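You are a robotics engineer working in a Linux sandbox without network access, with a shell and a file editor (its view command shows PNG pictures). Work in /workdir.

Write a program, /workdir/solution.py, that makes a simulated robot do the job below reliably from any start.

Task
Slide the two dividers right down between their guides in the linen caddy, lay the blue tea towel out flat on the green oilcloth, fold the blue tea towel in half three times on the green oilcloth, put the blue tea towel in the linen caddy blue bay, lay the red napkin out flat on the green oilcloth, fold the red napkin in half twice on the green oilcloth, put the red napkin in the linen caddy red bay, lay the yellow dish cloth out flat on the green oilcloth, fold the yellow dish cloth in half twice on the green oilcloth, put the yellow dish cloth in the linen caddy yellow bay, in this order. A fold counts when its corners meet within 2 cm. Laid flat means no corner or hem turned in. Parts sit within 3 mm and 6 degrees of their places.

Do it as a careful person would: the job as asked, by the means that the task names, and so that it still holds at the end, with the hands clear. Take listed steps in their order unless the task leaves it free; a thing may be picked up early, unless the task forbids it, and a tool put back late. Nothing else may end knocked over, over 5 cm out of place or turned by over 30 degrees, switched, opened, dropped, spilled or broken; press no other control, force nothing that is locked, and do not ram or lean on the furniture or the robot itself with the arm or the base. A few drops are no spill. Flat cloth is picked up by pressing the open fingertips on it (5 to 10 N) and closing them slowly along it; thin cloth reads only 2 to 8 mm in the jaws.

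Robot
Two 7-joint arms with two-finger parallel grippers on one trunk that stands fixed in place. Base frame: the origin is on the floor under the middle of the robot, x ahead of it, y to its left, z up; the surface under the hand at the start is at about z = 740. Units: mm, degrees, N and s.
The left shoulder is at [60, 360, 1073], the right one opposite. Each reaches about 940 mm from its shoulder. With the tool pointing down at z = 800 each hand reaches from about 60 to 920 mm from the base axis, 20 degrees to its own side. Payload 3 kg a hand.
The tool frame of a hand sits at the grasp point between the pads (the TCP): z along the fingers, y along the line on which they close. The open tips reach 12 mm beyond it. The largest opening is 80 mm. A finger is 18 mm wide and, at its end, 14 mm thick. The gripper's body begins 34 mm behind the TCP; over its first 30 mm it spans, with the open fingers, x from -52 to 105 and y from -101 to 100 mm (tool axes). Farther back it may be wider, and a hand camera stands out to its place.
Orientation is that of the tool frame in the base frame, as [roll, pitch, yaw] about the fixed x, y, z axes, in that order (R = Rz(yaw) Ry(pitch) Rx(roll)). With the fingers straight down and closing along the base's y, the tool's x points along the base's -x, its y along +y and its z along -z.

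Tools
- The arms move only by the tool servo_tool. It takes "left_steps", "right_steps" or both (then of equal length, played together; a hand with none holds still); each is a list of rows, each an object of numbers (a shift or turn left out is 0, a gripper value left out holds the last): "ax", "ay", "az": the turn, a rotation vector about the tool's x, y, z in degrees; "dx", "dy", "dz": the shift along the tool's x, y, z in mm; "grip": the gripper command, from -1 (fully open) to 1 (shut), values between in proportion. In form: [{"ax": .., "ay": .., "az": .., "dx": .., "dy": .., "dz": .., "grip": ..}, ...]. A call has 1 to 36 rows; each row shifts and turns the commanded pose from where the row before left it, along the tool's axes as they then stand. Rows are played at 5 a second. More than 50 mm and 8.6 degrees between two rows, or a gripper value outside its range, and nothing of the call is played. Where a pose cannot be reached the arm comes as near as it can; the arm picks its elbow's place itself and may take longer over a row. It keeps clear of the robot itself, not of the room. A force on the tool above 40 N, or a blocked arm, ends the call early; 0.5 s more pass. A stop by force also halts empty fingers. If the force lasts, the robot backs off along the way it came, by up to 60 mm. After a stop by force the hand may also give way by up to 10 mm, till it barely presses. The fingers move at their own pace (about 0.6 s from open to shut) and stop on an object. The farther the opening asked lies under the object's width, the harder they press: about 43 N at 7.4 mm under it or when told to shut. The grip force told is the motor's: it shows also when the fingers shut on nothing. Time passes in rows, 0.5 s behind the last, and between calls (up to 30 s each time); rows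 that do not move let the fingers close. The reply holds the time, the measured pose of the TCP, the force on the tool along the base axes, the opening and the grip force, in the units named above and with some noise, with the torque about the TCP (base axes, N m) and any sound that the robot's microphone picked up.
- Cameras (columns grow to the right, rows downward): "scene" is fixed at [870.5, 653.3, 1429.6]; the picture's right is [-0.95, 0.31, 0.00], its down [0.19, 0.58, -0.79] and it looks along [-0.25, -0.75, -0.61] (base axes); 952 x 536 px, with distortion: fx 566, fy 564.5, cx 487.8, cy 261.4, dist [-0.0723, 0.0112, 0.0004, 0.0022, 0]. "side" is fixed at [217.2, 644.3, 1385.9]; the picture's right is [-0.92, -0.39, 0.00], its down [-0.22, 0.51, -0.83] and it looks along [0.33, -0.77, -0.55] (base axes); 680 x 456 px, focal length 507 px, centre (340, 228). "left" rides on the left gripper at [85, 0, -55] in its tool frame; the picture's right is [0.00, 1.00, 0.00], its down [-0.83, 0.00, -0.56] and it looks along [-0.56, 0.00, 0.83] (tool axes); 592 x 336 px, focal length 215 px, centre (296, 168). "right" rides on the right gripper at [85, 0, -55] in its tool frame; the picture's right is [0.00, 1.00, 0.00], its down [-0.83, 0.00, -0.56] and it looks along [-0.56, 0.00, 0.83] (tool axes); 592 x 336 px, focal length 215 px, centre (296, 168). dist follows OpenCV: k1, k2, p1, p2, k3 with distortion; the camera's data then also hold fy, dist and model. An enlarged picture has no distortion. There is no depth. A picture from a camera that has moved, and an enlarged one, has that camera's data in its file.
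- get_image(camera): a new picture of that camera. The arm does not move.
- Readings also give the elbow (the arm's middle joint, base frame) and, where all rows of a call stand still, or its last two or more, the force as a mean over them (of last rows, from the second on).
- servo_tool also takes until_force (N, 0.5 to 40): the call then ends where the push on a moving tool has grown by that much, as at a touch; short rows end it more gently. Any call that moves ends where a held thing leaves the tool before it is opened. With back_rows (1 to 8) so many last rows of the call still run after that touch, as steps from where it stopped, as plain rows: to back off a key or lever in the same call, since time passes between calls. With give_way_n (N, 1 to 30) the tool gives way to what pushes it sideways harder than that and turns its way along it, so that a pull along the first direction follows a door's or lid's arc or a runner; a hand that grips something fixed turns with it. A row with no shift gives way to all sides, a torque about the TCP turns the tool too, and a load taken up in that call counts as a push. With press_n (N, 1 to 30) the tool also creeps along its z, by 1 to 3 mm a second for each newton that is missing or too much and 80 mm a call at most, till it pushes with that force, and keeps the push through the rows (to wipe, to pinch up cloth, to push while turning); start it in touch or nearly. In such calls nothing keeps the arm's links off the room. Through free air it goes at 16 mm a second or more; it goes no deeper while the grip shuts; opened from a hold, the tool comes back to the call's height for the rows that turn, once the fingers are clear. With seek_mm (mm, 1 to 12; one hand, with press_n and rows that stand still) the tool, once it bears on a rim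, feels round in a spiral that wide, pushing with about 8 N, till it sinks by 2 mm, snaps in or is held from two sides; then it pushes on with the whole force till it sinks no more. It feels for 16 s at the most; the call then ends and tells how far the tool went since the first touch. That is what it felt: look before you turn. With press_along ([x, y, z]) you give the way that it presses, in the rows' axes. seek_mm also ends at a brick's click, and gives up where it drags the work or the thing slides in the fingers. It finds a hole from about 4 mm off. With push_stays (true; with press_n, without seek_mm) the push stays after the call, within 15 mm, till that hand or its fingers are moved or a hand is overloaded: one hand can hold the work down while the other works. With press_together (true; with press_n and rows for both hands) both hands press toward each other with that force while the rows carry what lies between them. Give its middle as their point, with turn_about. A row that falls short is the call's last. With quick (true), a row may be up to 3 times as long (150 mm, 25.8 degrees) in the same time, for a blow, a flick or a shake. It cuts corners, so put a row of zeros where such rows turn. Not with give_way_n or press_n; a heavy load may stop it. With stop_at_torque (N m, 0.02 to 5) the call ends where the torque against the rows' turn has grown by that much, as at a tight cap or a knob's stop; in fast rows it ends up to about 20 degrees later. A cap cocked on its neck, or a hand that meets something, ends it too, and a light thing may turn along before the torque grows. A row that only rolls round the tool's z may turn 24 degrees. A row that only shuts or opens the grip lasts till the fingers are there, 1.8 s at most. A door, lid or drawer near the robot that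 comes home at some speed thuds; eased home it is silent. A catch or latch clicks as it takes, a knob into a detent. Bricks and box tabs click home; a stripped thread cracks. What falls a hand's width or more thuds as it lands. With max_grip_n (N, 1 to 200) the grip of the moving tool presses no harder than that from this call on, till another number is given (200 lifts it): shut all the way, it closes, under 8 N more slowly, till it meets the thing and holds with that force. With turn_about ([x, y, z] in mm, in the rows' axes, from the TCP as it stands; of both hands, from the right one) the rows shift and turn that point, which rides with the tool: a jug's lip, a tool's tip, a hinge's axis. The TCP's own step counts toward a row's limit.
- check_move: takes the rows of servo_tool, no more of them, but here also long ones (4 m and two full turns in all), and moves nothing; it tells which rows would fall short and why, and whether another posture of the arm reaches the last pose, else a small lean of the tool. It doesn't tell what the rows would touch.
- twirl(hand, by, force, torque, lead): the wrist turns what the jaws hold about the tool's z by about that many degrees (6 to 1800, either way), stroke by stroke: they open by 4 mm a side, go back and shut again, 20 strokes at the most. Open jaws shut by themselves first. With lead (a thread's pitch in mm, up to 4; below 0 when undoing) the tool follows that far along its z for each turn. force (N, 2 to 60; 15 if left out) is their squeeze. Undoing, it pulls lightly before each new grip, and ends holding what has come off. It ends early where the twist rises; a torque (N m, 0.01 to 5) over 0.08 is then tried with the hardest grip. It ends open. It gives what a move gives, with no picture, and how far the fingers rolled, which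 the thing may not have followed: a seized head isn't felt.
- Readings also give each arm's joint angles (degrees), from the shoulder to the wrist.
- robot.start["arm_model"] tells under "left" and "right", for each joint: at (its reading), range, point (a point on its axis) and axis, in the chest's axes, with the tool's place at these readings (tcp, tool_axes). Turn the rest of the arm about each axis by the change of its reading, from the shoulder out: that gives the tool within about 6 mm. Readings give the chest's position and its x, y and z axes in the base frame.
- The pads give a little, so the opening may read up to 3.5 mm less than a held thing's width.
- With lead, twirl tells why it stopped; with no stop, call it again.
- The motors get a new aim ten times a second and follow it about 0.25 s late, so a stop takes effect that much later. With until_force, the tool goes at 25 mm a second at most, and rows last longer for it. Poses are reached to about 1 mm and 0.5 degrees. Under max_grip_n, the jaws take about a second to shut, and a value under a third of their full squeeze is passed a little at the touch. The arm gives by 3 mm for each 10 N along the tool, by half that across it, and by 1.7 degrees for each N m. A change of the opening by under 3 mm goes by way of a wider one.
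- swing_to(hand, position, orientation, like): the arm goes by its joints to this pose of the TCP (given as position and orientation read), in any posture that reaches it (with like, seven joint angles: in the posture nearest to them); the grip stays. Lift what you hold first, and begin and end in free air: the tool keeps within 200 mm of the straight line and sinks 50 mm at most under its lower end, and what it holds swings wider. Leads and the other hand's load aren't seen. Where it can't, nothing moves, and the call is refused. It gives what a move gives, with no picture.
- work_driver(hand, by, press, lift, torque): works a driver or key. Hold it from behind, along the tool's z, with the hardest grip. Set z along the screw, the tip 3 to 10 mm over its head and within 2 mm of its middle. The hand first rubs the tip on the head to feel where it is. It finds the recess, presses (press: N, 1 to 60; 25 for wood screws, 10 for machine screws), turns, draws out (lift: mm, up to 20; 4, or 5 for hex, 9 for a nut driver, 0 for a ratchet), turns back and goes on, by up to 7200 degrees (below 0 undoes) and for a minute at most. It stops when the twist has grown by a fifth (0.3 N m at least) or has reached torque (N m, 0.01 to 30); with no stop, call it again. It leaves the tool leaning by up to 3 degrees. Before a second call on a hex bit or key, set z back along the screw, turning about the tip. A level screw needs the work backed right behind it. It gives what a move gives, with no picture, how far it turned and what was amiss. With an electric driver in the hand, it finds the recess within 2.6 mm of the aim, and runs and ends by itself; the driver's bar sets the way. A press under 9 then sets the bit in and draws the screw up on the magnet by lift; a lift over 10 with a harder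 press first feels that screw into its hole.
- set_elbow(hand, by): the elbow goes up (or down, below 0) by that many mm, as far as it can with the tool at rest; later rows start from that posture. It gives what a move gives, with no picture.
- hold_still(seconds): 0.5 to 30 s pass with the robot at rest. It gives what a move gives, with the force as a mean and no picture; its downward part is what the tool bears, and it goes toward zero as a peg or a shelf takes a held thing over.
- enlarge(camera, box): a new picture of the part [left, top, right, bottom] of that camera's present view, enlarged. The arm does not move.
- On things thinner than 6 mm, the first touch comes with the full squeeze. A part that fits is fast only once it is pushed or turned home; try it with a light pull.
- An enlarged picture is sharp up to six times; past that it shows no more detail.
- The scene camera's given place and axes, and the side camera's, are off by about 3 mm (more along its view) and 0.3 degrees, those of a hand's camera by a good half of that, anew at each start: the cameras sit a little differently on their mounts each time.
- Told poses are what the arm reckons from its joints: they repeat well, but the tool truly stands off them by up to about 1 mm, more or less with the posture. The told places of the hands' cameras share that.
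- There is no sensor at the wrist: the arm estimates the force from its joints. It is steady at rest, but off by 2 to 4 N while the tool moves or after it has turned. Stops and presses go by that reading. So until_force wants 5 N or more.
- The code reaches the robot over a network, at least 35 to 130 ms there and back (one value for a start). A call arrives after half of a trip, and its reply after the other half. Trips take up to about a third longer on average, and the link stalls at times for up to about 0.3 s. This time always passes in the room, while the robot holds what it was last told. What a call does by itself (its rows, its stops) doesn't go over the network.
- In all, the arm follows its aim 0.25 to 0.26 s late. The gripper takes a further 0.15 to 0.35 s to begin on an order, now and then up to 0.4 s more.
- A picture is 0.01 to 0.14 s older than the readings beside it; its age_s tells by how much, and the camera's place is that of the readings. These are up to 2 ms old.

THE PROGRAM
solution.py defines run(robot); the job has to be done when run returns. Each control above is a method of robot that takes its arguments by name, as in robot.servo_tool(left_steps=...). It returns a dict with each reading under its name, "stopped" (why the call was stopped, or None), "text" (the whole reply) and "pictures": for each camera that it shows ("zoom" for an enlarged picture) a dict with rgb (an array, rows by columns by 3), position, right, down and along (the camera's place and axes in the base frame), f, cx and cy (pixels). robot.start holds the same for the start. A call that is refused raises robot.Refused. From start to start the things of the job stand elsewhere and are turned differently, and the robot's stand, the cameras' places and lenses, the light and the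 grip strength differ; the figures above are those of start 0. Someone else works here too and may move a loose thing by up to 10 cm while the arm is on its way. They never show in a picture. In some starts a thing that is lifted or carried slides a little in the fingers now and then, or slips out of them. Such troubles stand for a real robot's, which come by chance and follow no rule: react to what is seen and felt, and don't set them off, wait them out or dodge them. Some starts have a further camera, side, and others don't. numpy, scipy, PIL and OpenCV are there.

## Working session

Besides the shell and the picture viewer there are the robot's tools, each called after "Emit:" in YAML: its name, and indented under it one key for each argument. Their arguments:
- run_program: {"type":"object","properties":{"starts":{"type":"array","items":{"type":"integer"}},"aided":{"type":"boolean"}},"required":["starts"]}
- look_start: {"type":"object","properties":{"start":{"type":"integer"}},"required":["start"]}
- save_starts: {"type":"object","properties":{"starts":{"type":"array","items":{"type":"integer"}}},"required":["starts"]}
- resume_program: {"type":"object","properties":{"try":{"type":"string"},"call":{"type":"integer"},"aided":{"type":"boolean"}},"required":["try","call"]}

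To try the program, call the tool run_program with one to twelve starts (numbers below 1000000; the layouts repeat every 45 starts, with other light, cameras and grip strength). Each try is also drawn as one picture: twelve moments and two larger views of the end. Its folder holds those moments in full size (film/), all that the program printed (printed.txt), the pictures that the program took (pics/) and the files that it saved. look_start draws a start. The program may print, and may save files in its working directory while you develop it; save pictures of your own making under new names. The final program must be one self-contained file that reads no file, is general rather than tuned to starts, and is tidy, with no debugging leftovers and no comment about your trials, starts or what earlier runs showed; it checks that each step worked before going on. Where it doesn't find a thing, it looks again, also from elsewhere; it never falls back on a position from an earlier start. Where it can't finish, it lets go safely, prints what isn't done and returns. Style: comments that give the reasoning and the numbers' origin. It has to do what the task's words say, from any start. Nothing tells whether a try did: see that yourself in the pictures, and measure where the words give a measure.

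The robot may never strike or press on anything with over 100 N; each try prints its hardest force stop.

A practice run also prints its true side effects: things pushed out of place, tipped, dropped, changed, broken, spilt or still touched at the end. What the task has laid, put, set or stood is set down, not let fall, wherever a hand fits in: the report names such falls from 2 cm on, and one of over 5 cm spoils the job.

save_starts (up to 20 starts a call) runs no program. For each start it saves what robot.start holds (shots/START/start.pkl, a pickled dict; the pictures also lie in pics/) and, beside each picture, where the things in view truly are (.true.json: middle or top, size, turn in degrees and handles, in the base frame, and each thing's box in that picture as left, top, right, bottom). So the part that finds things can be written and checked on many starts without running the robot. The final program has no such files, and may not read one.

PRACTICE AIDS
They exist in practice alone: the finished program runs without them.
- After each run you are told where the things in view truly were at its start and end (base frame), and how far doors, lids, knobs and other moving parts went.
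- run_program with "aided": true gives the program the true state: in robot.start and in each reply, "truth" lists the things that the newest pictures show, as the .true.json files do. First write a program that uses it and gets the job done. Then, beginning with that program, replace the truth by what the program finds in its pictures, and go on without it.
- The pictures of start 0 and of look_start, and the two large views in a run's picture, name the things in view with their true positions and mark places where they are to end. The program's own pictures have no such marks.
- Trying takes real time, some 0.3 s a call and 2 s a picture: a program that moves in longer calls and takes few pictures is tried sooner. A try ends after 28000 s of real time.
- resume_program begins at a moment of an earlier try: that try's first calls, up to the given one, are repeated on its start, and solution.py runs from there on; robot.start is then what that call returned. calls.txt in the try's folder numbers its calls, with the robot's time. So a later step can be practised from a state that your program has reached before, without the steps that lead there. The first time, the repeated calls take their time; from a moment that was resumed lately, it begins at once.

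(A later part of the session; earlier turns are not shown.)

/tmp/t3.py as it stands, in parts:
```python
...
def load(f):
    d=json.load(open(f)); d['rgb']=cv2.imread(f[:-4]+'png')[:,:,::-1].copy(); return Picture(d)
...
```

```bash
cd /workdir; head -12 runs/076_start91/calls.txt; ls runs/076_start91 | grep -v "^look\|^v[0-9]" ; for s in 91 109; do echo == $s; grep -n "STOP\|elbow\|REDO\|TROUBLE\|act " runs/076_start$s/log.txt | cut -c1-260 | head -90; done
```

```text
1 1.4 s servo_tool
2 1.5 s enlarge
3 1.6 s enlarge
4 3.4 s servo_tool
5 5.5 s servo_tool
6 5.5 s enlarge
7 7.6 s servo_tool
8 7.7 s enlarge
9 9.9 s servo_tool
10 10.0 s enlarge
11 11.4 s servo_tool
12 13.3 s servo_tool
calls.txt
film
film.png
grip.txt
log.txt
pics
printed.txt
rec.jsonl
solution.py
== 91
12:[25 t=30 r=40] elbow right 0.0 [20.8, 23.9, 2.3, 90.9, -1.0, 65.5, 23.9]
22:[43 t=50 r=72] act shove  
24:[49 t=60 r=92] act drape  
29:[66 t=86 r=176] act drape  
33:[79 t=113 r=236] elbow right 30.0 [-12.5, 12.9, 27.7, 95.7, 0.1, 95.4, 16.1]
35:[81 t=113 r=237] act D0.56  
41:[96 t=140 r=311] act D0.62  
46:[110 t=170 r=373] elbow left 0.0 [16.8, 14.9, 2.8, 91.2, 6.8, 95.5, 19.3]
48:[112 t=170 r=374] act crimp [0.5 0.3 6.5 0.9] [11.  2. 38.  5.]
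52:[121 t=189 r=404] elbow left 0.0 [16.9, 15.1, 2.8, 91.1, 6.7, 95.8, 19.3]
54:[123 t=189 r=406] act crimp [0.1 0.5 4.8 0.6] [10.  2. 36.  4.]
56:[126 t=198 r=422] STOP servo_tool row 10 (left hand): the force on the tool passed its limit at 40 N  [370, 124, 754] [30, 21, 3, 154, -18, 5, -79] [548, -360, 1137] [-28, 3, 29, 103, -1, 97, 1]
60:[134 t=207 r=443] act mid  [11.  3. 34.  3.]
62:[140 t=216 r=456] act wipe [0.5 0.8 1.3 0.8] [ 9.  3. 33.  6.]
64:[146 t=226 r=476] act in  
65:[151 t=237 r=497] elbow right 30.0 [-12.9, 12.1, 27.8, 97.2, 0.2, 94.4, 15.4]
67:[153 t=237 r=498] act rot [0.9 0.3 1.  0.8] [10.  2.  9.  5.]
68:[162 t=261 r=545] elbow left 0.0 [16.5, 15.0, 3.4, 91.5, 6.4, 95.4, 19.3]
69:[163 t=263 r=547] elbow right 30.0 [-13.0, 11.8, 28.0, 97.4, 0.2, 94.5, 15.6]
71:[165 t=263 r=549] act brush [1.7 0.3 0.5 0. ] [11.  6.  6.  1.]
74:[172 t=273 r=567] act FLAT [1.4 0.  0.8 0.4] [10.  6.  6.  1.]
75:[174 t=273 r=568] act M [1.4 0.  0.8 0.4] [10.  6.  6.  1.]
78:[185 t=307 r=653] STOP servo_tool row 4 (right hand): the arm was blocked (forearm on something outside) [425, 105, 910] [50, -2, -14, 150, -6, 29, -29] [425, -181, 908] [93, -20, -72, 155, -40, 34, -14]
80:[186 t=308 r=654] STOP servo_tool row 2 (right hand): the arm was blocked (forearm on something outside) [425, 106, 910] [49, -2, -14, 150, -6, 29, -29] [425, -183, 908] [92, -20, -71, 155, -40, 34, -14]
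82:[187 t=309 r=655] STOP servo_tool row 2 (right hand): the arm was blocked (forearm on something outside) [424, 108, 909] [48, -2, -14, 150, -6, 29, -29] [425, -183, 908] [92, -20, -71, 155, -40, 34, -14]
84:[188 t=310 r=656] STOP servo_tool row 2 (right hand): the arm was blocked (forearm on something outside) [424, 114, 910] [47, -3, -13, 151, -7, 29, -29] [425, -185, 908] [92, -20, -71, 155, -41, 35, -14]
86:[188 t=310 r=656] REDO stopped in row 2 (right hand): the arm was blocked (forearm on something outside); the commanded pose is now the measured one
87:[190 t=313 r=659] STOP servo_tool row 3 (right hand): the arm was blocked [428, 112, 917] [47, -3, -13, 150, -5, 31, -28] [429, -186, 914] [89, -19, -68, 154, -36, 36, -16]
89:[191 t=314 r=660] STOP servo_tool row 2 (right hand): the arm was blocked (forearm on something outside) [428, 124, 917] [46, -4, -13, 151, -6, 31, -29] [428, -196, 913] [87, -20, -67, 155, -38, 36, -16]
91:[192 t=315 r=661] STOP servo_tool row 2 (right hand): the arm was blocked (forearm on something outside) [428, 130, 916] [45, -5, -12, 151, -6, 31, -29] [429, -197, 912] [87, -20, -67, 155, -38, 36, -16]
93:[193 t=316 r=662] STOP servo_tool row 1 (right hand): the arm was blocked (forearm on something outside) [428, 127, 917] [45, -5, -12, 151, -6, 31, -30] [428, -198, 912] [87, -20, -67, 155, -38, 36, -16]
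95:[193 t=316 r=662] TROUBLE stopped in row 1 (right hand): the arm was blocked (forearm on something outside); the commanded pose is now the measured one
96:[196 t=322 r=667] elbow left 0.0 [17.5, 14.7, 2.1, 91.6, 6.8, 95.2, 18.9]
97:[197 t=325 r=670] elbow right 30.0 [-2.5, 11.0, 16.1, 97.0, 2.2, 94.9, 13.9]
98:[198 t=326 r=671] elbow right 30.0 [-13.9, 11.7, 28.7, 97.3, 0.2, 94.8, 15.5]
100:[200 t=326 r=673] act drape  
105:[216 t=356 r=743] act D0.45  
111:[232 t=384 r=823] act D0.48  
117:[247 t=411 r=898] act D0.49  
123:[263 t=439 r=1002] act D0.43  
128:[279 t=470 r=1087] elbow right 30.0 [-16.9, 13.3, 32.6, 95.9, -0.7, 95.3, 16.5]
130:[281 t=470 r=1088] act D0.50  
132:[285 t=477 r=1102] STOP servo_tool row 7 (right hand): the force on the tool passed its limit at 40 N  [518, 50, 754] [27, 35, 6, 124, -10, 22, -71] [616, -252, 755] [-10, 41, 24, 114, -56, 45, -40]
137:[300 t=501 r=1189] act A1.17  [31. 15.  2.  1.]
139:[303 t=507 r=1217] STOP servo_tool row 2 (left hand): the force on the tool passed its limit at 40 N  [390, 146, 754] [25, 22, 4, 154, -16, 5, -44] [398, -194, 757] [-5, 23, 25, 150, -56, 23, -18]
143:[313 t=525 r=1294] act in  
145:[319 t=535 r=1314] act mid  [26.  7.  4. 18.]
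146:[324 t=545 r=1325] elbow right 30.0 [-12.6, 11.8, 27.4, 97.5, 0.6, 94.4, 15.9]
148:[326 t=545 r=1326] act mid  [24.  9.  5. 16.]
150:[332 t=553 r=1341] act mid  [22.  9.  5. 16.]
152:[338 t=562 r=1356] act crimp [2.9 2.5 1.7 5. ] [22.  9.  5. 15.]
156:[345 t=575 r=1381] act crimp [2.9 2.5 1.7 5. ] [22.  9.  5. 15.]
158:[348 t=583 r=1395] STOP servo_tool row 10 (right hand): the force on the tool passed its limit at 40 N  [547, 340, 1136] [9, 2, -7, 103, 1, 98, 2] [394, -228, 756] [-2, 20, 18, 152, -97, 23, -29]
160:[350 t=585 r=1401] STOP servo_tool row 1 (right hand): the held thing left the tool [547, 340, 1136] [9, 2, -7, 103, 1, 98, 2] [395, -228, 764] [-2, 19, 19, 152, -95, 23, -31]
161:[350 t=585 r=1401] TROUBLE stopped in row 1 (right hand): the held thing left the tool; the commanded pose is now the measured one
162:[353 t=591 r=1405] elbow right 30.0 [-13.7, 12.0, 28.7, 97.0, 0.2, 94.8, 15.3]
164:[355 t=591 r=1406] act wipe [0.3 2.8 0.9 1.2] [19.  7.  4.  9.]
166:[361 t=601 r=1423] act in  
167:[366 t=612 r=1442] elbow right 30.0 [-13.3, 13.0, 28.7, 96.2, -0.5, 94.9, 15.8]
169:[368 t=612 r=1443] act rot [1.4 0.8 0.1 2.3] [19.  7.  4.  8.]
170:[377 t=637 r=1476] elbow left 0.0 [16.1, 14.4, 3.5, 92.4, 6.8, 94.8, 19.1]
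171:[378 t=639 r=1478] elbow right 30.0 [-13.4, 11.7, 28.2, 97.8, 0.1, 94.0, 15.4]
173:[380 t=639 r=1479] act wipe [0.6 1.3 0.5 0. ] [ 4. 18.  7.  0.]
175:[386 t=649 r=1499] act in  
176:[391 t=660 r=1511] elbow right 30.0 [-13.0, 12.5, 27.9, 96.8, 0.2, 94.6, 15.5]
178:[393 t=660 r=1513] act FLAT [0.3 0.6 0.2 0.9] [5. 8. 8. 8.]
179:[395 t=660 r=1514] act M [0.3 0.6 0.2 0.9] [5. 8. 8. 8.]
182:[407 t=703 r=1600] elbow left 0.0 [18.7, 15.3, 0.6, 90.7, 7.5, 96.2, 18.7]
183:[408 t=707 r=1602] elbow right 30.0 [12.3, 10.6, -0.2, 97.0, 4.8, 94.8, 11.7]
184:[409 t=709 r=1604] elbow right 30.0 [-13.7, 11.9, 28.5, 97.1, 0.2, 94.5, 15.5]
189:[413 t=709 r=1606] act slide-90  [3. 4. 5. 8.]
191:[419 t=722 r=1629] elbow right 30.0 [-12.2, 11.7, 26.9, 97.6, 0.6, 94.2, 15.3]
194:[421 t=722 r=1630] act slide0  [ 4.  6. 10.  4.]
196:[433 t=745 r=1695] elbow right 30.0 [-13.2, 12.1, 27.8, 96.9, 0.7, 94.7, 15.6]
200:[437 t=745 r=1698] act bad  [19.  7.  7.  4.]
201:[437 t=745 r=1698] REDO a fold of the blue tea towel came out uneven
203:[441 t=748 r=1701] act drape  
208:[456 t=776 r=1762] act D0.43  
214:[473 t=806 r=1847] act A0.86  
219:[488 t=834 r=1923] elbow right 30.0 [-16.9, 13.0, 32.6, 96.2, -0.9, 95.2, 16.3]
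221:[490 t=834 r=1924] act A0.86  
226:[506 t=866 r=2020] elbow right 30.0 [-20.3, 13.3, 36.3, 96.5, -1.5, 95.0, 16.9]
228:[508 t=866 r=2021] act A1.20  [ 4. 10.  2.  1.]
232:[519 t=889 r=2080] elbow left 0.0 [14.3, 14.8, 5.7, 91.6, 6.2, 95.0, 19.4]
234:[521 t=889 r=2081] act in  
235:[526 t=900 r=2102] elbow right 30.0 [-12.2, 11.5, 27.1, 97.9, 0.6, 94.0, 15.6]
237:[528 t=900 r=2104] act rot [5.3 1.7 0.1 0.4] [ 6. 11.  5.  2.]
238:[537 t=927 r=2162] elbow left 0.0 [25.5, 15.0, -6.9, 91.5, 8.4, 95.2, 17.5]
239:[538 t=928 r=2163] elbow right 30.0 [-17.6, 12.3, 32.7, 97.4, -0.4, 94.3, 16.0]
241:[540 t=928 r=2164] act crimp [0.7 0.7 4.8 3.7] [10.  3.  5. 10.]
== 109
12:[28 t=29 r=39] elbow right 0.0 [22.8, 15.9, 3.8, 102.8, -1.2, 61.2, 27.3]
19:[46 t=54 r=76] elbow right 0.0 [29.0, -3.4, 14.8, 162.4, 2.3, 21.0, -48.2]
20:[47 t=55 r=77] elbow right 0.0 [39.5, -3.4, 3.9, 162.4, 0.4, 20.9, -46.9]
21:[49 t=57 r=79] elbow right 0.0 [15.3, 0.0, -12.8, 137.4, -30.9, 48.1, -65.6]
22:[50 t=58 r=80] elbow right 0.0 [15.3, 0.0, -12.8, 137.4, -30.9, 48.1, -65.6]
26:[53 t=62 r=84] elbow right 0.0 [54.1, -10.4, 7.5, 139.6, -9.9, 71.4, -23.8]
34:[70 t=88 r=116] elbow left 0.0 [21.0, 9.5, 5.1, 99.1, 9.0, 92.2, 24.9]
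35:[71 t=90 r=118] elbow right 30.0 [23.0, 0.4, -14.9, 110.3, 3.3, 92.5, 7.4]
36:[72 t=92 r=119] elbow right 30.0 [23.0, 0.4, -14.9, 110.3, 3.3, 92.5, 7.4]
38:[74 t=92 r=120] act shove  
39:[79 t=102 r=135] elbow right 30.0 [21.4, 0.2, -13.5, 110.3, 3.1, 92.3, 7.2]
40:[80 t=104 r=137] elbow right 30.0 [21.4, 0.2, -13.5, 110.3, 3.1, 92.3, 7.2]
42:[82 t=104 r=138] act shove  
43:[87 t=113 r=156] elbow left 0.0 [21.9, 9.8, 3.9, 99.0, 9.3, 92.1, 24.5]
44:[88 t=115 r=158] elbow right 30.0 [20.1, 0.1, -12.0, 110.5, 3.0, 92.1, 7.5]
45:[89 t=117 r=159] elbow right 30.0 [20.0, 0.2, -12.0, 110.4, 2.9, 92.1, 7.4]
47:[91 t=117 r=161] act drape  
51:[106 t=147 r=230] elbow right 30.0 [19.6, -0.1, -11.4, 110.6, 3.2, 91.8, 7.3]
52:[107 t=148 r=231] elbow right 30.0 [19.6, -0.1, -11.4, 110.6, 3.2, 91.8, 7.3]
54:[109 t=148 r=232] act A0.54  
59:[124 t=179 r=309] elbow right 30.0 [10.6, -0.2, -2.6, 111.0, 3.1, 91.9, 7.3]
60:[125 t=180 r=310] elbow right 30.0 [10.6, -0.2, -2.6, 111.0, 3.1, 91.9, 7.3]
62:[127 t=180 r=312] act A1.00  
66:[137 t=201 r=357] elbow right 30.0 [3.7, 0.4, 4.6, 110.2, 3.0, 92.3, 7.6]
67:[138 t=202 r=358] elbow right 30.0 [3.7, 0.4, 4.6, 110.2, 3.0, 92.3, 7.6]
69:[140 t=202 r=360] act in  
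70:[145 t=213 r=374] elbow right 30.0 [9.3, 0.7, -1.2, 110.2, 3.0, 92.1, 7.9]
71:[146 t=215 r=376] elbow right 30.0 [9.3, 0.7, -1.2, 110.2, 3.0, 92.1, 7.9]
73:[148 t=215 r=377] act crimp [1.1 5.4 2.8 0.6] [ 4. 10.  5.  3.]
77:[157 t=232 r=404] elbow right 30.0 [8.7, 0.2, -0.8, 110.3, 3.1, 92.3, 7.5]
78:[158 t=233 r=405] elbow right 30.0 [8.7, 0.2, -0.8, 110.3, 3.1, 92.3, 7.5]
80:[160 t=233 r=406] act mid  [3. 0. 4. 3.]
81:[165 t=243 r=420] elbow right 30.0 [8.2, 0.6, -0.1, 110.2, 3.1, 92.4, 7.2]
82:[166 t=245 r=421] elbow right 30.0 [8.2, 0.6, -0.1, 110.2, 3.1, 92.4, 7.2]
84:[168 t=245 r=423] act FLAT [2.1 0.  0.8 0.7] [2. 0. 6. 6.]
85:[170 t=245 r=424] act M [2.1 0.  0.8 0.7] [2. 0. 6. 6.]
87:[174 t=254 r=436] STOP servo_tool row 2 (right hand): the force on the tool passed its limit at 40 N  [588, -91, 754] [23, 54, 21, 88, -27, 42, -125] [331, -91, 754] [31, 21, 7, 154, -29, 5, 66]
89:[183 t=279 r=510] elbow left 0.0 [22.1, 9.1, 3.9, 99.3, 9.1, 92.1, 24.3]
90:[184 t=282 r=512] elbow right 30.0 [65.2, 0.6, -57.5, 110.3, 3.7, 92.3, 7.1]
91:[185 t=285 r=515] elbow right 30.0 [65.1, 0.6, -57.5, 110.3, 3.7, 92.3, 7.1]
96:[189 t=285 r=517] act slide-91  [3. 3. 5. 6.]
98:[195 t=301 r=546] elbow right 30.0 [16.9, -0.2, -8.9, 111.2, 3.2, 91.6, 8.2]
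99:[196 t=302 r=548] elbow right 30.0 [16.9, -0.1, -8.9, 111.2, 3.2, 91.6, 8.2]
102:[198 t=302 r=550] act slide0  [4. 8. 3. 4.]
104:[210 t=325 r=604] elbow right 30.0 [29.8, -0.1, -22.0, 110.7, 3.5, 92.2, 7.7]
105:[211 t=327 r=605] elbow right 30.0 [29.8, -0.1, -22.0, 110.7, 3.5, 92.2, 7.6]
109:[215 t=327 r=607] act bad  [11.  9.  5.  8.]
110:[215 t=327 r=607] REDO a fold of the blue tea towel came out uneven
111:[218 t=333 r=611] elbow right 30.0 [29.9, 0.0, -21.8, 110.6, 3.0, 92.1, 7.6]
112:[219 t=335 r=612] elbow right 30.0 [29.9, 0.0, -21.8, 110.6, 3.0, 92.1, 7.6]
114:[221 t=335 r=613] act drape  
118:[236 t=364 r=689] elbow right 30.0 [28.0, 0.5, -19.7, 109.9, 3.3, 92.5, 7.7]
119:[237 t=366 r=690] elbow right 30.0 [28.0, 0.5, -19.7, 109.9, 3.3, 92.5, 7.8]
121:[239 t=366 r=692] act D0.44  
126:[253 t=395 r=763] elbow right 30.0 [14.9, 0.2, -6.8, 110.5, 3.0, 92.1, 7.5]
127:[254 t=397 r=765] elbow right 30.0 [14.9, 0.2, -6.8, 110.5, 3.0, 92.1, 7.5]
129:[256 t=397 r=766] act rot [2.  1.5 1.4 3. ] [15. 10.  4.  3.]
130:[265 t=422 r=807] elbow left 0.0 [23.2, 9.7, 2.6, 99.1, 9.3, 92.0, 24.4]
131:[266 t=424 r=808] elbow right 30.0 [-43.9, 0.1, 51.7, 111.0, 3.0, 91.7, 7.4]
132:[267 t=425 r=809] elbow right 30.0 [-43.9, 0.1, 51.7, 111.0, 3.0, 91.7, 7.4]
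134:[269 t=425 r=810] act FLAT [0.5 1.2 3.6 0.1] [8. 4. 4. 4.]
135:[271 t=425 r=812] act M [0.5 1.2 3.6 0.1] [8. 4. 4. 4.]
137:[275 t=440 r=838] STOP servo_tool row 9 (right hand): the force on the tool passed its limit at 40 N  [568, -103, 754] [24, 53, 21, 90, -26, 41, -126] [308, -89, 754] [-56, -45, 122, 150, 87, 37, -8]
139:[284 t=460 r=888] elbow left 0.0 [22.5, 9.9, 3.6, 98.5, 9.2, 92.5, 24.5]
140:[285 t=462 r=889] elbow right 30.0 [9.1, 0.0, -0.9, 110.5, 3.1, 92.2, 7.6]
141:[286 t=464 r=890] elbow right 30.0 [9.1, 0.0, -0.9, 110.5, 3.1, 92.2, 7.6]
146:[290 t=464 r=893] act slide-90  [2. 3. 5. 6.]
148:[296 t=478 r=919] elbow right 30.0 [39.7, -0.3, -31.4, 111.2, 2.8, 91.7, 7.9]
149:[297 t=480 r=921] elbow right 30.0 [39.7, -0.3, -31.4, 111.2, 2.8, 91.7, 7.9]
152:[299 t=480 r=922] act slide0  [6. 8. 5. 2.]
154:[311 t=506 r=995] elbow right 30.0 [41.2, 0.4, -33.1, 110.2, 3.3, 92.3, 7.4]
155:[312 t=508 r=998] elbow right 30.0 [41.2, 0.4, -33.1, 110.2, 3.3, 92.4, 7.4]
159:[316 t=508 r=1000] act bad  [10. 15.  5. 12.]
160:[316 t=508 r=1000] REDO a fold of the blue tea towel came out uneven
161:[319 t=514 r=1006] elbow right 30.0 [41.1, 0.3, -33.1, 110.3, 3.2, 92.3, 7.3]
162:[320 t=517 r=1009] elbow right 30.0 [41.1, 0.3, -33.1, 110.3, 3.2, 92.3, 7.3]
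164:[322 t=517 r=1010] act drape  
168:[336 t=543 r=1086] elbow left 0.0 [19.8, 9.6, 6.2, 98.7, 8.8, 92.2, 24.8]
169:[337 t=546 r=1088] elbow right 30.0 [38.1, 0.1, -30.3, 110.5, 3.0, 92.3, 7.2]
170:[338 t=548 r=1091] elbow right 30.0 [38.1, 0.1, -30.3, 110.5, 3.0, 92.3, 7.2]
172:[340 t=548 r=1092] act D0.39  
177:[357 t=580 r=1259] elbow left 0.0 [18.2, 9.6, 8.1, 98.9, 8.6, 92.5, 25.1]
178:[358 t=582 r=1264] elbow right 30.0 [44.5, -0.1, -36.2, 110.7, 3.0, 91.9, 7.6]
179:[359 t=585 r=1268] elbow right 30.0 [44.5, -0.1, -36.2, 110.7, 3.0, 91.9, 7.6]
181:[361 t=585 r=1270] act D0.54  
185:[370 t=604 r=1321] STOP servo_tool row 8 (right hand): the arm was blocked (forearm on something outside) [264, 89, 1032] [29, -22, 13, 146, 23, 79, -36] [264, -291, 1030] [42, -41, -21, 158, -10, 92, -13]
186:[370 t=604 r=1321] TROUBLE stopped in row 8 (right hand): the arm was blocked (forearm on something outside); the commanded pose is now the measured one
187:[372 t=607 r=1329] elbow right 30.0 [7.4, -38.9, 12.4, 157.9, 3.2, 90.7, -31.4]
188:[373 t=608 r=1332] elbow right 30.0 [-3.6, -41.2, 22.8, 157.8, 7.7, 91.4, -37.5]
190:[385 t=630 r=1379] elbow left 0.0 [22.1, 9.1, 3.6, 99.5, 9.5, 92.0, 24.7]
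```

```bash
cd /workdir; ls runs/075*; cat runs/075*/log.txt | cut -c1-220 | head -70; ls dev; python3 - <<'E'
import pickle,glob
s=pickle.load(open(sorted(glob.glob('shots/*/start.pkl'))[0],'rb'))
import json; print(json.dumps(s['arm_model']['right'],default=lambda x:x.tolist())); print(s['right_elbow'], s['right_joint angles'])
E
```

```text
runs/075_start119:
calls.txt
film
film.png
grip.txt
log.txt
pics
printed.txt
solution.py
v001_k.jpg

runs/075_start99:
calls.txt
film
film.png
grip.txt
log.txt
pics
printed.txt
solution.py
v001_k.jpg
[6 t=5 r=6] bay blue [ 429.2 -393.5] 0.0 134.0 173.0 0.99
[6 t=5 r=6] bay yellow [ 588.7 -395. ] 0.0 153.0 172.0 0.99
[6 t=5 r=6] bay red [ 768.2 -394.5] 0.0 170.0 171.0 1.0
[8 t=8 r=9] bias0 [ 580. -235. 1105.] [ 8. 11.  4. 96.  4. 95. 13.] elbow [ 200. -335. 1367.] room 111
[10 t=13 r=13] down [356. -45. 806.] [ 22.  16.  20. 150. -32.  15.  72.] elbow [ 197. -274. 1357.] room 172
[11 t=16 r=16] up [358. -46. 962.] [ 18. -13.  30. 150.   5.  38.  43.] elbow [  47. -321. 1397.] room 125
[12 t=17 r=18] turn [ 306. -111.  962.] [ 32. -28.  13. 166.  22.  38.  -2.] elbow [ -17. -386. 1389.] room 60
[13 t=19 r=19] turn [ 286. -158.  962.] [ 37. -34.  -2. 168.  20.  50. -38.] elbow [ -23. -426. 1382.] room 20
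[14 t=20 r=21] turn [ 281. -176.  962.] [ 40. -26. -10. 161.  13.  64. -66.] elbow [  18. -414. 1392.] room 32
[15 t=23 r=23] on [ 403. -177.  821.] [ 39.  11. -13. 147.  22.  39. -83.] elbow [ 180. -287. 1368.] room 159
[17 t=26 r=27] elbow left [17.7, 14.9, 2.4, 91.2, 7.1, 95.3, 19.3]
[18 t=28 r=29] elbow right [9.9, 10.5, 1.9, 97.1, 4.3, 94.8, 11.4]
[19 t=29 r=29] bias0 [ 578. -236. 1107.] [10. 10.  2. 97.  4. 95. 11.] elbow [ 196. -333. 1369.] room 113
[20 t=31 r=32] down [402. -55. 822.] [ 26.  15.  14. 145. -10.  21. -21.] elbow [ 193. -273. 1358.] room 173
[21 t=34 r=35] aloft [ 543. -222. 1098.] [ 12.  -7.   7. 122. -11.  70. -67.] elbow [ 102. -341. 1396.] room 105
[22 t=36 r=37] brink [ 281. -218. 1149.] [ 23. -52.  12. 149.  -1.  88. -60.] elbow [-132. -421. 1330.] room 25
[23 t=38 r=39] low [ 329. -220. 1020.] [ 19. -39.  14. 161.  -2.  63. -59.] elbow [ -74. -386. 1370.] room 60
[25 t=43 r=44] elbow left [16.8, 15.0, 3.0, 91.0, 7.3, 95.5, 19.4]
[26 t=45 r=46] bias25 [ 578. -236. 1108.] [-6. 11. 20. 97.  2. 95. 14.] elbow [ 199. -347. 1368.] room 99
[28 t=50 r=52] down [357. -45. 806.] [  4.  19.  36. 148. -47.  19.  82.] elbow [ 223. -301. 1350.] room 145
[29 t=53 r=55] up [358. -46. 962.] [ -3. -17.  51. 149.  17.  40.  35.] elbow [  18. -293. 1390.] room 153
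[30 t=55 r=57] turn [ 306. -110.  961.] [ 18. -31.  30. 165.  33.  41. -10.] elbow [ -47. -351. 1382.] room 95
[31 t=57 r=59] turn [ 285. -158.  962.] [ 21. -34.  15. 167.  30.  54. -46.] elbow [ -52. -381. 1379.] room 65
[32 t=59 r=60] turn [ 281. -176.  962.] [ 23. -26.   8. 160.  20.  67. -72.] elbow [  -3. -375. 1393.] room 71
[33 t=61 r=62] on [ 404. -176.  821.] [ 20.  11.   5. 147.  16.  38. -79.] elbow [ 189. -305. 1368.] room 141
[35 t=65 r=66] bias25 [ 578. -238. 1107.] [-10.  11.  23.  97.   1.  94.  14.] elbow [ 199. -351. 1368.] room 95
[36 t=67 r=68] down [402. -54. 822.] [  9.  17.  29. 144. -21.  23. -13.] elbow [ 211. -295. 1355.] room 151
[37 t=70 r=71] aloft [ 542. -221. 1099.] [ -6.  -8.  25. 122.  -8.  69. -68.] elbow [  96. -329. 1396.] room 117
[38 t=72 r=73] brink [ 281. -219. 1150.] [  7. -56.  23. 149.   8.  89. -71.] elbow [-162. -355. 1313.] room 91
[39 t=74 r=75] low [ 329. -219. 1020.] [  4. -42.  29. 160.   9.  64. -69.] elbow [-102. -331. 1355.] room 115
[41 t=79 r=79] elbow left [16.9, 15.1, 3.0, 91.1, 7.3, 95.2, 19.5]
[42 t=82 r=81] elbow right [9.4, 10.4, 2.3, 97.0, 4.4, 94.9, 11.3]
[43 t=84 r=84] bias45 [ 578. -236. 1108.] [-27.  14.  43.  97.  -2.  95.  17.] elbow [ 204. -370. 1366.] room 76
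[45 t=89 r=90] down [357. -46. 806.] [-79. -23. 135. 148.  43.  18.  18.] elbow [  83. -176. 1342.] room 270
[46 t=92 r=94] up [358. -47. 962.] [-14. -23.  63. 149.  28.  42.  27.] elbow [ -10. -266. 1378.] room 180
[47 t=93 r=95] turn [ 307. -110.  962.] [  9. -33.  39. 164.  40.  44. -15.] elbow [ -67. -328. 1372.] room 118
[48 t=95 r=98] turn [ 285. -158.  961.] [ 14. -36.  23. 167.  36.  56. -51.] elbow [ -67. -357. 1374.] room 89
[49 t=97 r=100] turn [ 281. -176.  962.] [ 14. -26.  17. 160.  24.  68. -75.] elbow [ -14. -355. 1391.] room 91
[50 t=99 r=102] on [ 404. -176.  822.] [ 10.  11.  14. 147.  13.  38. -77.] elbow [ 193. -315. 1368.] room 131
[52 t=103 r=107] bias45 [ 577. -237. 1107.] [-27.  14.  42.  97.  -3.  95.  17.] elbow [ 204. -370. 1366.] room 76
[53 t=106 r=110] down [403. -56. 821.] [ -5.  20.  41. 143. -34.  25.  -4.] elbow [ 232. -320. 1348.] room 126
[54 t=108 r=114] aloft [ 542. -220. 1100.] [-26. -10.  44. 122.  -5.  69. -71.] elbow [  91. -312. 1395.] room 134
[55 t=111 r=116] brink [ 281. -218. 1148.] [ -4. -61.  30. 149.  14.  91. -79.] elbow [-178. -300. 1289.] room 146
[56 t=112 r=118] low [ 329. -219. 1021.] [ -8. -48.  41. 160.  20.  67. -78.] elbow [-126. -280. 1329.] room 166
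[9 t=8 r=10] bay blue [ 373.5 -446.5] 0.0 136.0 174.0 1.0
[9 t=8 r=10] bay yellow [ 535.5 -447.5] 0.0 156.0 174.0 0.98
[9 t=8 r=10] bay red [ 715.  -445.5] 0.0 171.0 172.0 0.99
[11 t=12 r=13] bias0 [ 524. -281. 1107.] [  5.  -0.   4. 111.   3.  92.   8.] elbow [ 141. -348. 1389.] room 143
[13 t=17 r=17] down [303. -91. 807.] [ 12.  10.  27. 161. -43.  10.  82.] elbow [ 174. -296. 1373.] room 194
[14 t=20 r=19] up [303. -90. 962.] [ 21. -27.  31. 162.  17.  41.  37.] elbow [ -32. -349. 1386.] room 142
[15 t=22 r=21] turn [ 252. -155.  962.] [  2. -59.  45. 174.  59.  66. -30.] elbow [-183. -311. 1286.] room 180
[16 t=24 r=22] turn [ 230. -202.  962.] [-18. -57.  44. 171.  54.  90. -74.] elbow [-143. -234. 1296.] room 256
[17 t=25 r=24] turn [ 226. -220.  963.] [-24. -34.  48. 159.  34.  94. -94.] elbow [ -34. -253. 1367.] room 238
[18 t=27 r=25] on [ 348. -222.  821.] [-41.   6.  61. 160.   9.  34. -77.] elbow [ 162. -352. 1383.] room 138
[20 t=30 r=28] elbow left [17.4, 9.1, 8.4, 99.6, 8.9, 92.1, 24.9]
[21 t=34 r=31] elbow right [-0.8, -0.9, 8.8, 111.4, 3.5, 91.8, 7.2]
[22 t=35 r=32] bias0 [ 523. -282. 1108.] [ -1.  -1.   9. 112.   4.  92.   7.] elbow [ 137. -349. 1390.] room 141
[23 t=37 r=35] down [ 348. -100.  822.] [ 19.   7.  21. 158. -10.  16. -21.] elbow [ 160. -295. 1377.] room 196
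[24 t=40 r=37] aloft [ 488. -265. 1100.] [  8. -18.   8. 134.  -9.  68. -70.] elbow [  36. -351. 1399.] room 140
[25 t=42 r=40] brink [ 226. -264. 1150.] [ 19. -68.  13. 155.   1.  97. -67.] elbow [-195. -427. 1266.] room 64
[26 t=44 r=41] low [ 274. -264. 1020.] [ 15. -42.  12. 161.   3.  82. -70.] elbow [ -89. -382. 1363.] room 109
[28 t=48 r=46] elbow left [21.4, 8.7, 4.5, 99.8, 9.2, 92.2, 24.5]
[29 t=50 r=48] elbow right [-6.2, -0.6, 14.5, 111.0, 3.5, 92.4, 7.6]
[30 t=51 r=49] bias25 [ 522. -280. 1109.] [ -6.  -1.  14. 111.   4.  92.   8.] elbow [ 138. -348. 1390.] room 143
[32 t=58 r=57] down [303. -90. 806.] [ -3.  12.  41. 159. -52.  13.  88.] elbow [ 191. -313. 1369.] room 178
[33 t=60 r=59] up [303. -91. 962.] [  6. -33.  47. 161.  30.  44.  27.] elbow [ -70. -313. 1369.] room 178
[34 t=62 r=61] turn [ 251. -155.  962.] [  1. -60.  47. 174.  61.  68. -30.] elbow [-187. -305. 1279.] room 186
[35 t=63 r=63] turn [ 229. -203.  963.] [-18. -58.  44. 171.  54.  91. -74.] elbow [-145. -232. 1292.] room 258
[36 t=65 r=64] turn [ 226. -220.  961.] [-25. -34.  49. 159.  34.  94. -94.] elbow [ -33. -249. 1366.] room 242
[37 t=67 r=66] on [ 348. -221.  822.] [-42.   6.  63. 160.  10.  34. -78.] elbow [ 159. -351. 1384.] room 139
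an20.py
an21.py
an22.py
an23.py
an24.py
an25.py
an34.py
an50.py
an51.py
an57.py
an58.py
an59.py
an60.py
an61.py
an70.py
an71.py
an72.py
an73.py
an74.py
an75.py
an76.py
base0.py
bx.sh
col.py
col2.py
col3.py
dbg.py
e1.py
e10.py
e11.py
e12.py
e13.py
e14.py
e15.py
e16.py
e17.py
e18.py
e19.py
e2.py
e20.py
e21.py
e22.py
e23.py
e3.py
e4.py
e5.py
e6.py
e7.py
e8.py
e9.py
fake.py
looks.py
mk.py
mont.py
off1.py
ortho.py
ov.py
show.sh
undef.py
x_common.py
x_div.py
x_fold.py
x_see.py
{"at": [0.25, -14.18, 4.75, 146.62, 1.51, 47.58, 3.74], "range": [[-164.0, 164.0], [-99.0, 99.0], [-164.0, 164.0], [6.0, 174.0], [-164.0, 164.0], [-33.0, 179.0], [-209.0, 119.0]], "point": [[60.0, -360.0, 0.0], [60.0, -360.0, 0.0], [-17.4, -360.3, 306.4], [62.2, -353.2, 326.5], [400.3, -328.5, 128.1], [400.3, -328.5, 128.1], [488.0, -322.7, 21.0]], "axis": [[0.0, 0.0, 1.0], [-0.0043, 1.0, 0.0], [-0.245, -0.0011, 0.9695], [-0.0845, 0.9962, -0.0203], [0.736, 0.0487, -0.6752], [-0.0668, 0.9978, -0.0008], [-0.0008, -0.0009, -1.0]], "slides": [false, false, false, false, false, false, false], "tcp": [487.9, -322.8, -79.0], "tool_axes": [[-1.0, -0.0016, 0.0008], [-0.0016, 1.0, -0.0009], [-0.0008, -0.0009, -1.0]]}
[62.0, -352.8, 1400.1] [0.2, -14.2, 4.7, 146.6, 1.5, 47.6, 3.7]
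```

```bash
cd /workdir; cat dev/fake.py | head -60; tail -32 runs/075_start119/solution.py; grep -n -A14 "^def viewpoint" src/30_vision.py; sed -n 190,260p runs/076_start109/log.txt | grep "STOP\|elbow r\|act" | cut -c1-230
```

```text
"""Smoke test of solution.py against a fake robot that moves as told and draws stored plans on the table."""
import sys,os,pickle,json,glob,numpy as np,cv2,shutil
from scipy.spatial.transform import Rotation as Ro
sys.path.insert(0,'/workdir'); d=f'/tmp/fk_start{sys.argv[1]}'; shutil.rmtree(d,ignore_errors=True); os.makedirs(d); os.chdir(d)
import solution as S
class Robot:
    class Refused(Exception): pass
    def __init__(s,n,looks):
        s.start=pickle.load(open(f'/workdir/shots/{n}/start.pkl','rb')); s.st={k:v for k,v in s.start.items() if k!='pictures'}
        s.truth=sum([json.load(open(f))['things'] for f in glob.glob(f'/workdir/shots/{n}/pics/*.true.json')],[]); s.start['truth']=s.truth; s.looks=looks; s.k=0
        o=[t for t in s.truth if t['name']=='green oilcloth'][0]; s.O=np.array(o.get('centre',o.get('top'))[:2]); s.a=S.Arms(s); s.a.state=s.st
    def reply(s):
        s.st['time_s']+=2; return dict(s.st,stopped=None,truth=s.truth,text='')
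    def servo_tool(s,**k):
        for h in ('left','right'):
            for r in k.get(h+'_steps',[]):
                R=Ro.from_euler('xyz',s.st[h+'_orientation'],degrees=True); d=np.array([r.get('dx',0),r.get('dy',0),r['dz']]); t=np.array([r.get('ax',0),r.get('ay',0),r.get('az',0)])
                m=3 if k.get('quick') else 1; assert np.linalg.norm(d)<=50*m and np.linalg.norm(t)<=8.6*m,(d,t); assert not(k.get('quick') and k.get('press_n'))
                s.st[h+'_position']=list(s.st[h+'_position']+R.apply(d)); s.st[h+'_orientation']=list((R*Ro.from_rotvec(t,degrees=True)).as_euler('xyz',degrees=True))
                s.st[h+'_joint angles']=[0]*6+[S.roll_of(h,s.a.stance(h))]
                if 'grip' in r:
                    assert -1<=r['grip']<=1; g=max(2,40*(1-r['grip'])); s.k+=h=='left' and g>75>s.st[h+'_finger_gap']; s.st[h+'_finger_gap']=g
        return s.reply()
    def swing_to(s,**k): return s.reply()
    def hold_still(s,**k): return s.reply()
    def get_image(s,camera): return dict(pictures={camera:s.start['pictures'][camera]},truth=s.truth)
    def enlarge(s,camera,box):
        d=pickle.load(open(s.looks[s.k%len(s.looks)],'rb')); plan=cv2.imdecode(d['plans'][-(camera=='right')],1); c=S.hand_camera(s.a.stance(camera))
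        z=min(592/(box[2]-box[0]),336/(box[3]-box[1])); f=215*z; cx=296+(296-(box[0]+box[2])/2)*z; cy=168+(168-(box[1]+box[3])/2)*z
        v,u=np.indices((336,592))+0.5; r=np.stack([(u-cx)/f,(v-cy)/f,u*0+1],-1)@c.axes; p=c.position+r*((741-c.position[2])/r[...,2:])
        m=(p[...,1::-1]-(d['origin']-d['O']+s.O)[::-1]).astype(np.float32); rgb=cv2.remap(plan,m,None,1,borderValue=(130,105,90))
        return dict(pictures={'zoom':dict(rgb=rgb,position=c.position,right=c.axes[0],down=c.axes[1],along=c.axes[2],f=f,cx=cx,cy=cy)},truth=s.truth)
n=int(sys.argv[1]); S.run(Robot(n,sorted(glob.glob(f'/workdir/runs/{sys.argv[3]}/look*.pkl'))[1:]))
print(''.join(l[:170].rstrip()+'\n' for l in open('log.txt').readlines()[-int(sys.argv[2]):]))
            bench.find_bays([cloth.colour])
            return folder.stow(cloth, folder.bring_in(cloth))
        except Trouble as trouble:
            say('REDO', trouble); rec('redo', name=cloth.colour, why=str(trouble), opt=D.opt)   #DBG
            folder.let_go(cloth)
            if folder.over_caddy:
                spreader.rescue(cloth)
    raise Trouble(f"the {cloth.name} could not be folded neatly")
def run(robot):
    b=Bench(robot); a=b.arms; fo=Folder(b); b.find_oilcloth(); a.move({'left':b.aside('left')}); b.find_bays(); O=b.middle
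    def show(tag): say(tag,np.round(a.stance('right').spot),np.round(a.state['right_joint angles']),'elbow',np.round(a.state['right_elbow']),'room',round(a.state['right_elbow'][1]-O[1]+400))
    def bias(by):
        st=a.stance('right'); j=list(a.state['right_joint angles']); j[0],j[2],j[4]=heading(outward('right',st.spot))-by,by,0.0
        a.call('swing_to',hand='right',position=list(map(float,st.spot)),like=j,orientation=a.state['right_orientation']); show(f'bias{by}')
    for by in (0,25,45):
      for kind in 'MS':
        try:
            b.withdraw(); bias(by)
            if kind=='M':
                span=Span(O-(35,0),0,260,4); fo.swoop(facing(span,TOUCH+50),46); show('down')
                top=TOUCH+210; a.glide(facing(span,top),1.7); show('up')
                square=span._replace(line=90.0); end=O-(10,0)
                legs=fo.over_edge(lambda x,z,back: facing(square._replace(centre=vec(x,end[1])),z,back),top,TOUCH+70,189,18)
                brink,back=vec(b.table_edge-28,end[1]),-legs.pop(0)[0]['right'].lean[0]
                for s0,s1 in ((0,.33),(.33,.66),(.66,1)):
                    a.trace(lambda s:(lambda share:facing(span._replace(centre=span.centre+(brink-span.centre)*share,line=90*share),top,back*share))(s0+(s1-s0)*s),1.0); show('turn')
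                a.follow(a.route(legs[:3])); show('on')
            else:
                st={'left':Stance(at(O+(60,160),TOUCH+70),-120),'right':Stance(at(O+(-120,-10),TOUCH+70),70)}; a.move(st); show('down')
                yaws={'left':-90,'right':90}; al=fo.abreast(yaws,O[0]+20,1100,330); a.trace(lambda s:fo.wheeled(st,al,s),2.4); show('aloft')
                legs=fo.over_edge(lambda x,z,back:fo.abreast(yaws,x,z,330,-back),1150,TOUCH+70,270,0); a.glide(legs[0][0],1.6); show('brink'); a.follow(a.route(legs[1:3])); show('low')
        except Trouble as t: show('FAIL '+str(t)[:50]); a.call('set_elbow',hand='right',by=60); show('set')
73:def viewpoint(xy, height, yaw=0.0, pitch=23.0):
74-    """The stance that puts a hand's camera so high over a place. At a pitch of 23 degrees the
75-    picture's part that is free of the fingers reaches equally far ahead and behind."""
76-    stance = Stance(at(xy, TABLE + height), yaw, -pitch * toward(yaw))
77-    return stance.moved(-stance.axes @ CAMERA_SEAT)
78-
79-
80-class Grid:
81-    """A raster over the table: rows run along x, columns along y."""
82-
83-    def __init__(self, centre, half, cell=1.0):
84-        self.cell = cell
85-        self.origin = np.asarray(centre[:2], float) - half
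86-        self.shape = tuple(int(round(2 * h / cell)) + 1 for h in half)
87-        self.xy = self.origin + cell * np.moveaxis(np.indices(self.shape), 0, -1)
[387 t=630 r=1381] act A0.56  
[399 t=652 r=1441] STOP servo_tool row 2 (right hand): the force on the tool passed its limit at 40 N  [365, 97, 757] [33, 22, 4, 152, -17, 6, -37] [364, -294, 756] [-14, 17, 18, 159, -73, 18, -14]
[404 t=658 r=1454] act D0.62  
[419 t=687 r=1527] elbow right 30.0 [-3.5, 0.3, 11.6, 110.2, 2.9, 92.3, 7.6]
[420 t=688 r=1528] elbow right 30.0 [-3.5, 0.3, 11.6, 110.2, 2.9, 92.3, 7.6]
[422 t=688 r=1529] act crimp [0.9 0.  0.9 5.1] [10.  0.  5. 10.]
[425 t=696 r=1546] STOP servo_tool row 10 (right hand): the force on the tool passed its limit at 40 N  [497, 286, 1136] [11, -6, -3, 113, 3, 96, 8] [359, -275, 756] [2, 16, 10, 158, -90, 22, -17]
[432 t=708 r=1569] elbow right 30.0 [0.4, 0.0, 7.7, 110.6, 3.3, 92.2, 7.6]
[433 t=709 r=1570] elbow right 30.0 [0.4, 0.0, 7.7, 110.6, 3.3, 92.2, 7.6]
[435 t=709 r=1571] act crimp [2.7 0.7 2.3 0.8] [10.  1.  4. 18.]
[444 t=724 r=1597] elbow right 30.0 [1.4, 0.4, 7.0, 110.0, 2.9, 92.4, 8.0]
[445 t=726 r=1598] elbow right 30.0 [1.3, 0.4, 7.0, 110.0, 2.9, 92.4, 8.0]
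[447 t=726 r=1599] act wipe [1.3 0.7 2.  1.2] [37.  1.  4. 15.]
[452 t=737 r=1618] elbow right 30.0 [9.2, 1.1, -1.0, 110.0, 3.1, 92.4, 7.5]
[453 t=738 r=1620] elbow right 30.0 [9.2, 1.1, -1.0, 110.0, 3.1, 92.3, 7.5]
[455 t=738 r=1621] act in  
[460 t=749 r=1639] elbow right 30.0 [12.9, 0.7, -4.9, 110.4, 3.0, 91.8, 7.6]
[461 t=751 r=1640] elbow right 30.0 [13.0, 0.7, -4.9, 110.4, 3.0, 91.8, 7.6]
[463 t=751 r=1642] act rot [1.7 1.3 2.2 1.2] [21.  3.  3.  9.]
[471 t=772 r=1685] STOP servo_tool row 1 (right hand): the force on the tool passed its limit at 40 N  [547, 4, 754] [-3, 51, 40, 109, -51, 40, -67] [342, -200, 755] [38, 18, 1, 163, 38, -1, -44]
[474 t=781 r=1692] elbow right 30.0 [42.9, -0.1, -34.6, 110.9, 2.9, 91.7, 7.9]
[475 t=784 r=1693] elbow right 30.0 [42.9, -0.1, -34.6, 110.9, 2.9, 91.7, 7.9]
[477 t=784 r=1695] act wipe [2.5 0.7 0.6 0.4] [ 9. 15. 13.  0.]
[482 t=796 r=1714] elbow right 30.0 [-3.0, 1.2, 11.1, 110.0, 3.0, 92.3, 7.9]
[483 t=798 r=1715] elbow right 30.0 [-3.0, 1.2, 11.1, 110.0, 3.0, 92.3, 7.9]
[485 t=798 r=1716] act in  
[490 t=808 r=1733] elbow right 30.0 [2.0, 0.4, 6.2, 110.4, 3.1, 92.1, 8.0]
[491 t=809 r=1735] elbow right 30.0 [2.0, 0.4, 6.2, 110.4, 3.1, 92.1, 8.0]
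[493 t=809 r=1736] act brush [2.8 0.2 0.2 0.8] [ 6.  9. 12.  2.]
[503 t=831 r=1762] elbow right 30.0 [1.9, -0.2, 5.9, 110.8, 3.0, 92.0, 7.0]
[504 t=832 r=1763] elbow right 30.0 [1.9, -0.2, 5.9, 110.8, 3.0, 92.0, 7.0]
[506 t=832 r=1764] act FLAT [1.2 0.3 0.6 1. ] [6. 8. 8. 2.]
[508 t=832 r=1765] act M [1.2 0.3 0.6 1. ] [6. 8. 8. 2.]
[511 t=842 r=1773] STOP servo_tool row 5 (right hand): the force on the tool passed its limit at 40 N  [585, -101, 754] [32, 53, 11, 87, -14, 41, -133] [322, -94, 754] [28, 21, 9, 155, -38, 5, 76]
[512 t=842 r=1775] STOP servo_tool row 2 (right hand): the force on the tool passed its limit at 40 N  [585, -101, 754] [32, 53, 11, 87, -14, 41, -133] [323, -94, 754] [28, 21, 9, 155, -38, 5, 76]
[522 t=874 r=1839] elbow right 30.0 [51.3, 0.1, -43.4, 110.5, 3.2, 92.2, 7.6]
[523 t=877 r=1841] elbow right 30.0 [51.3, 0.1, -43.4, 110.5, 3.2, 92.2, 7.6]
```

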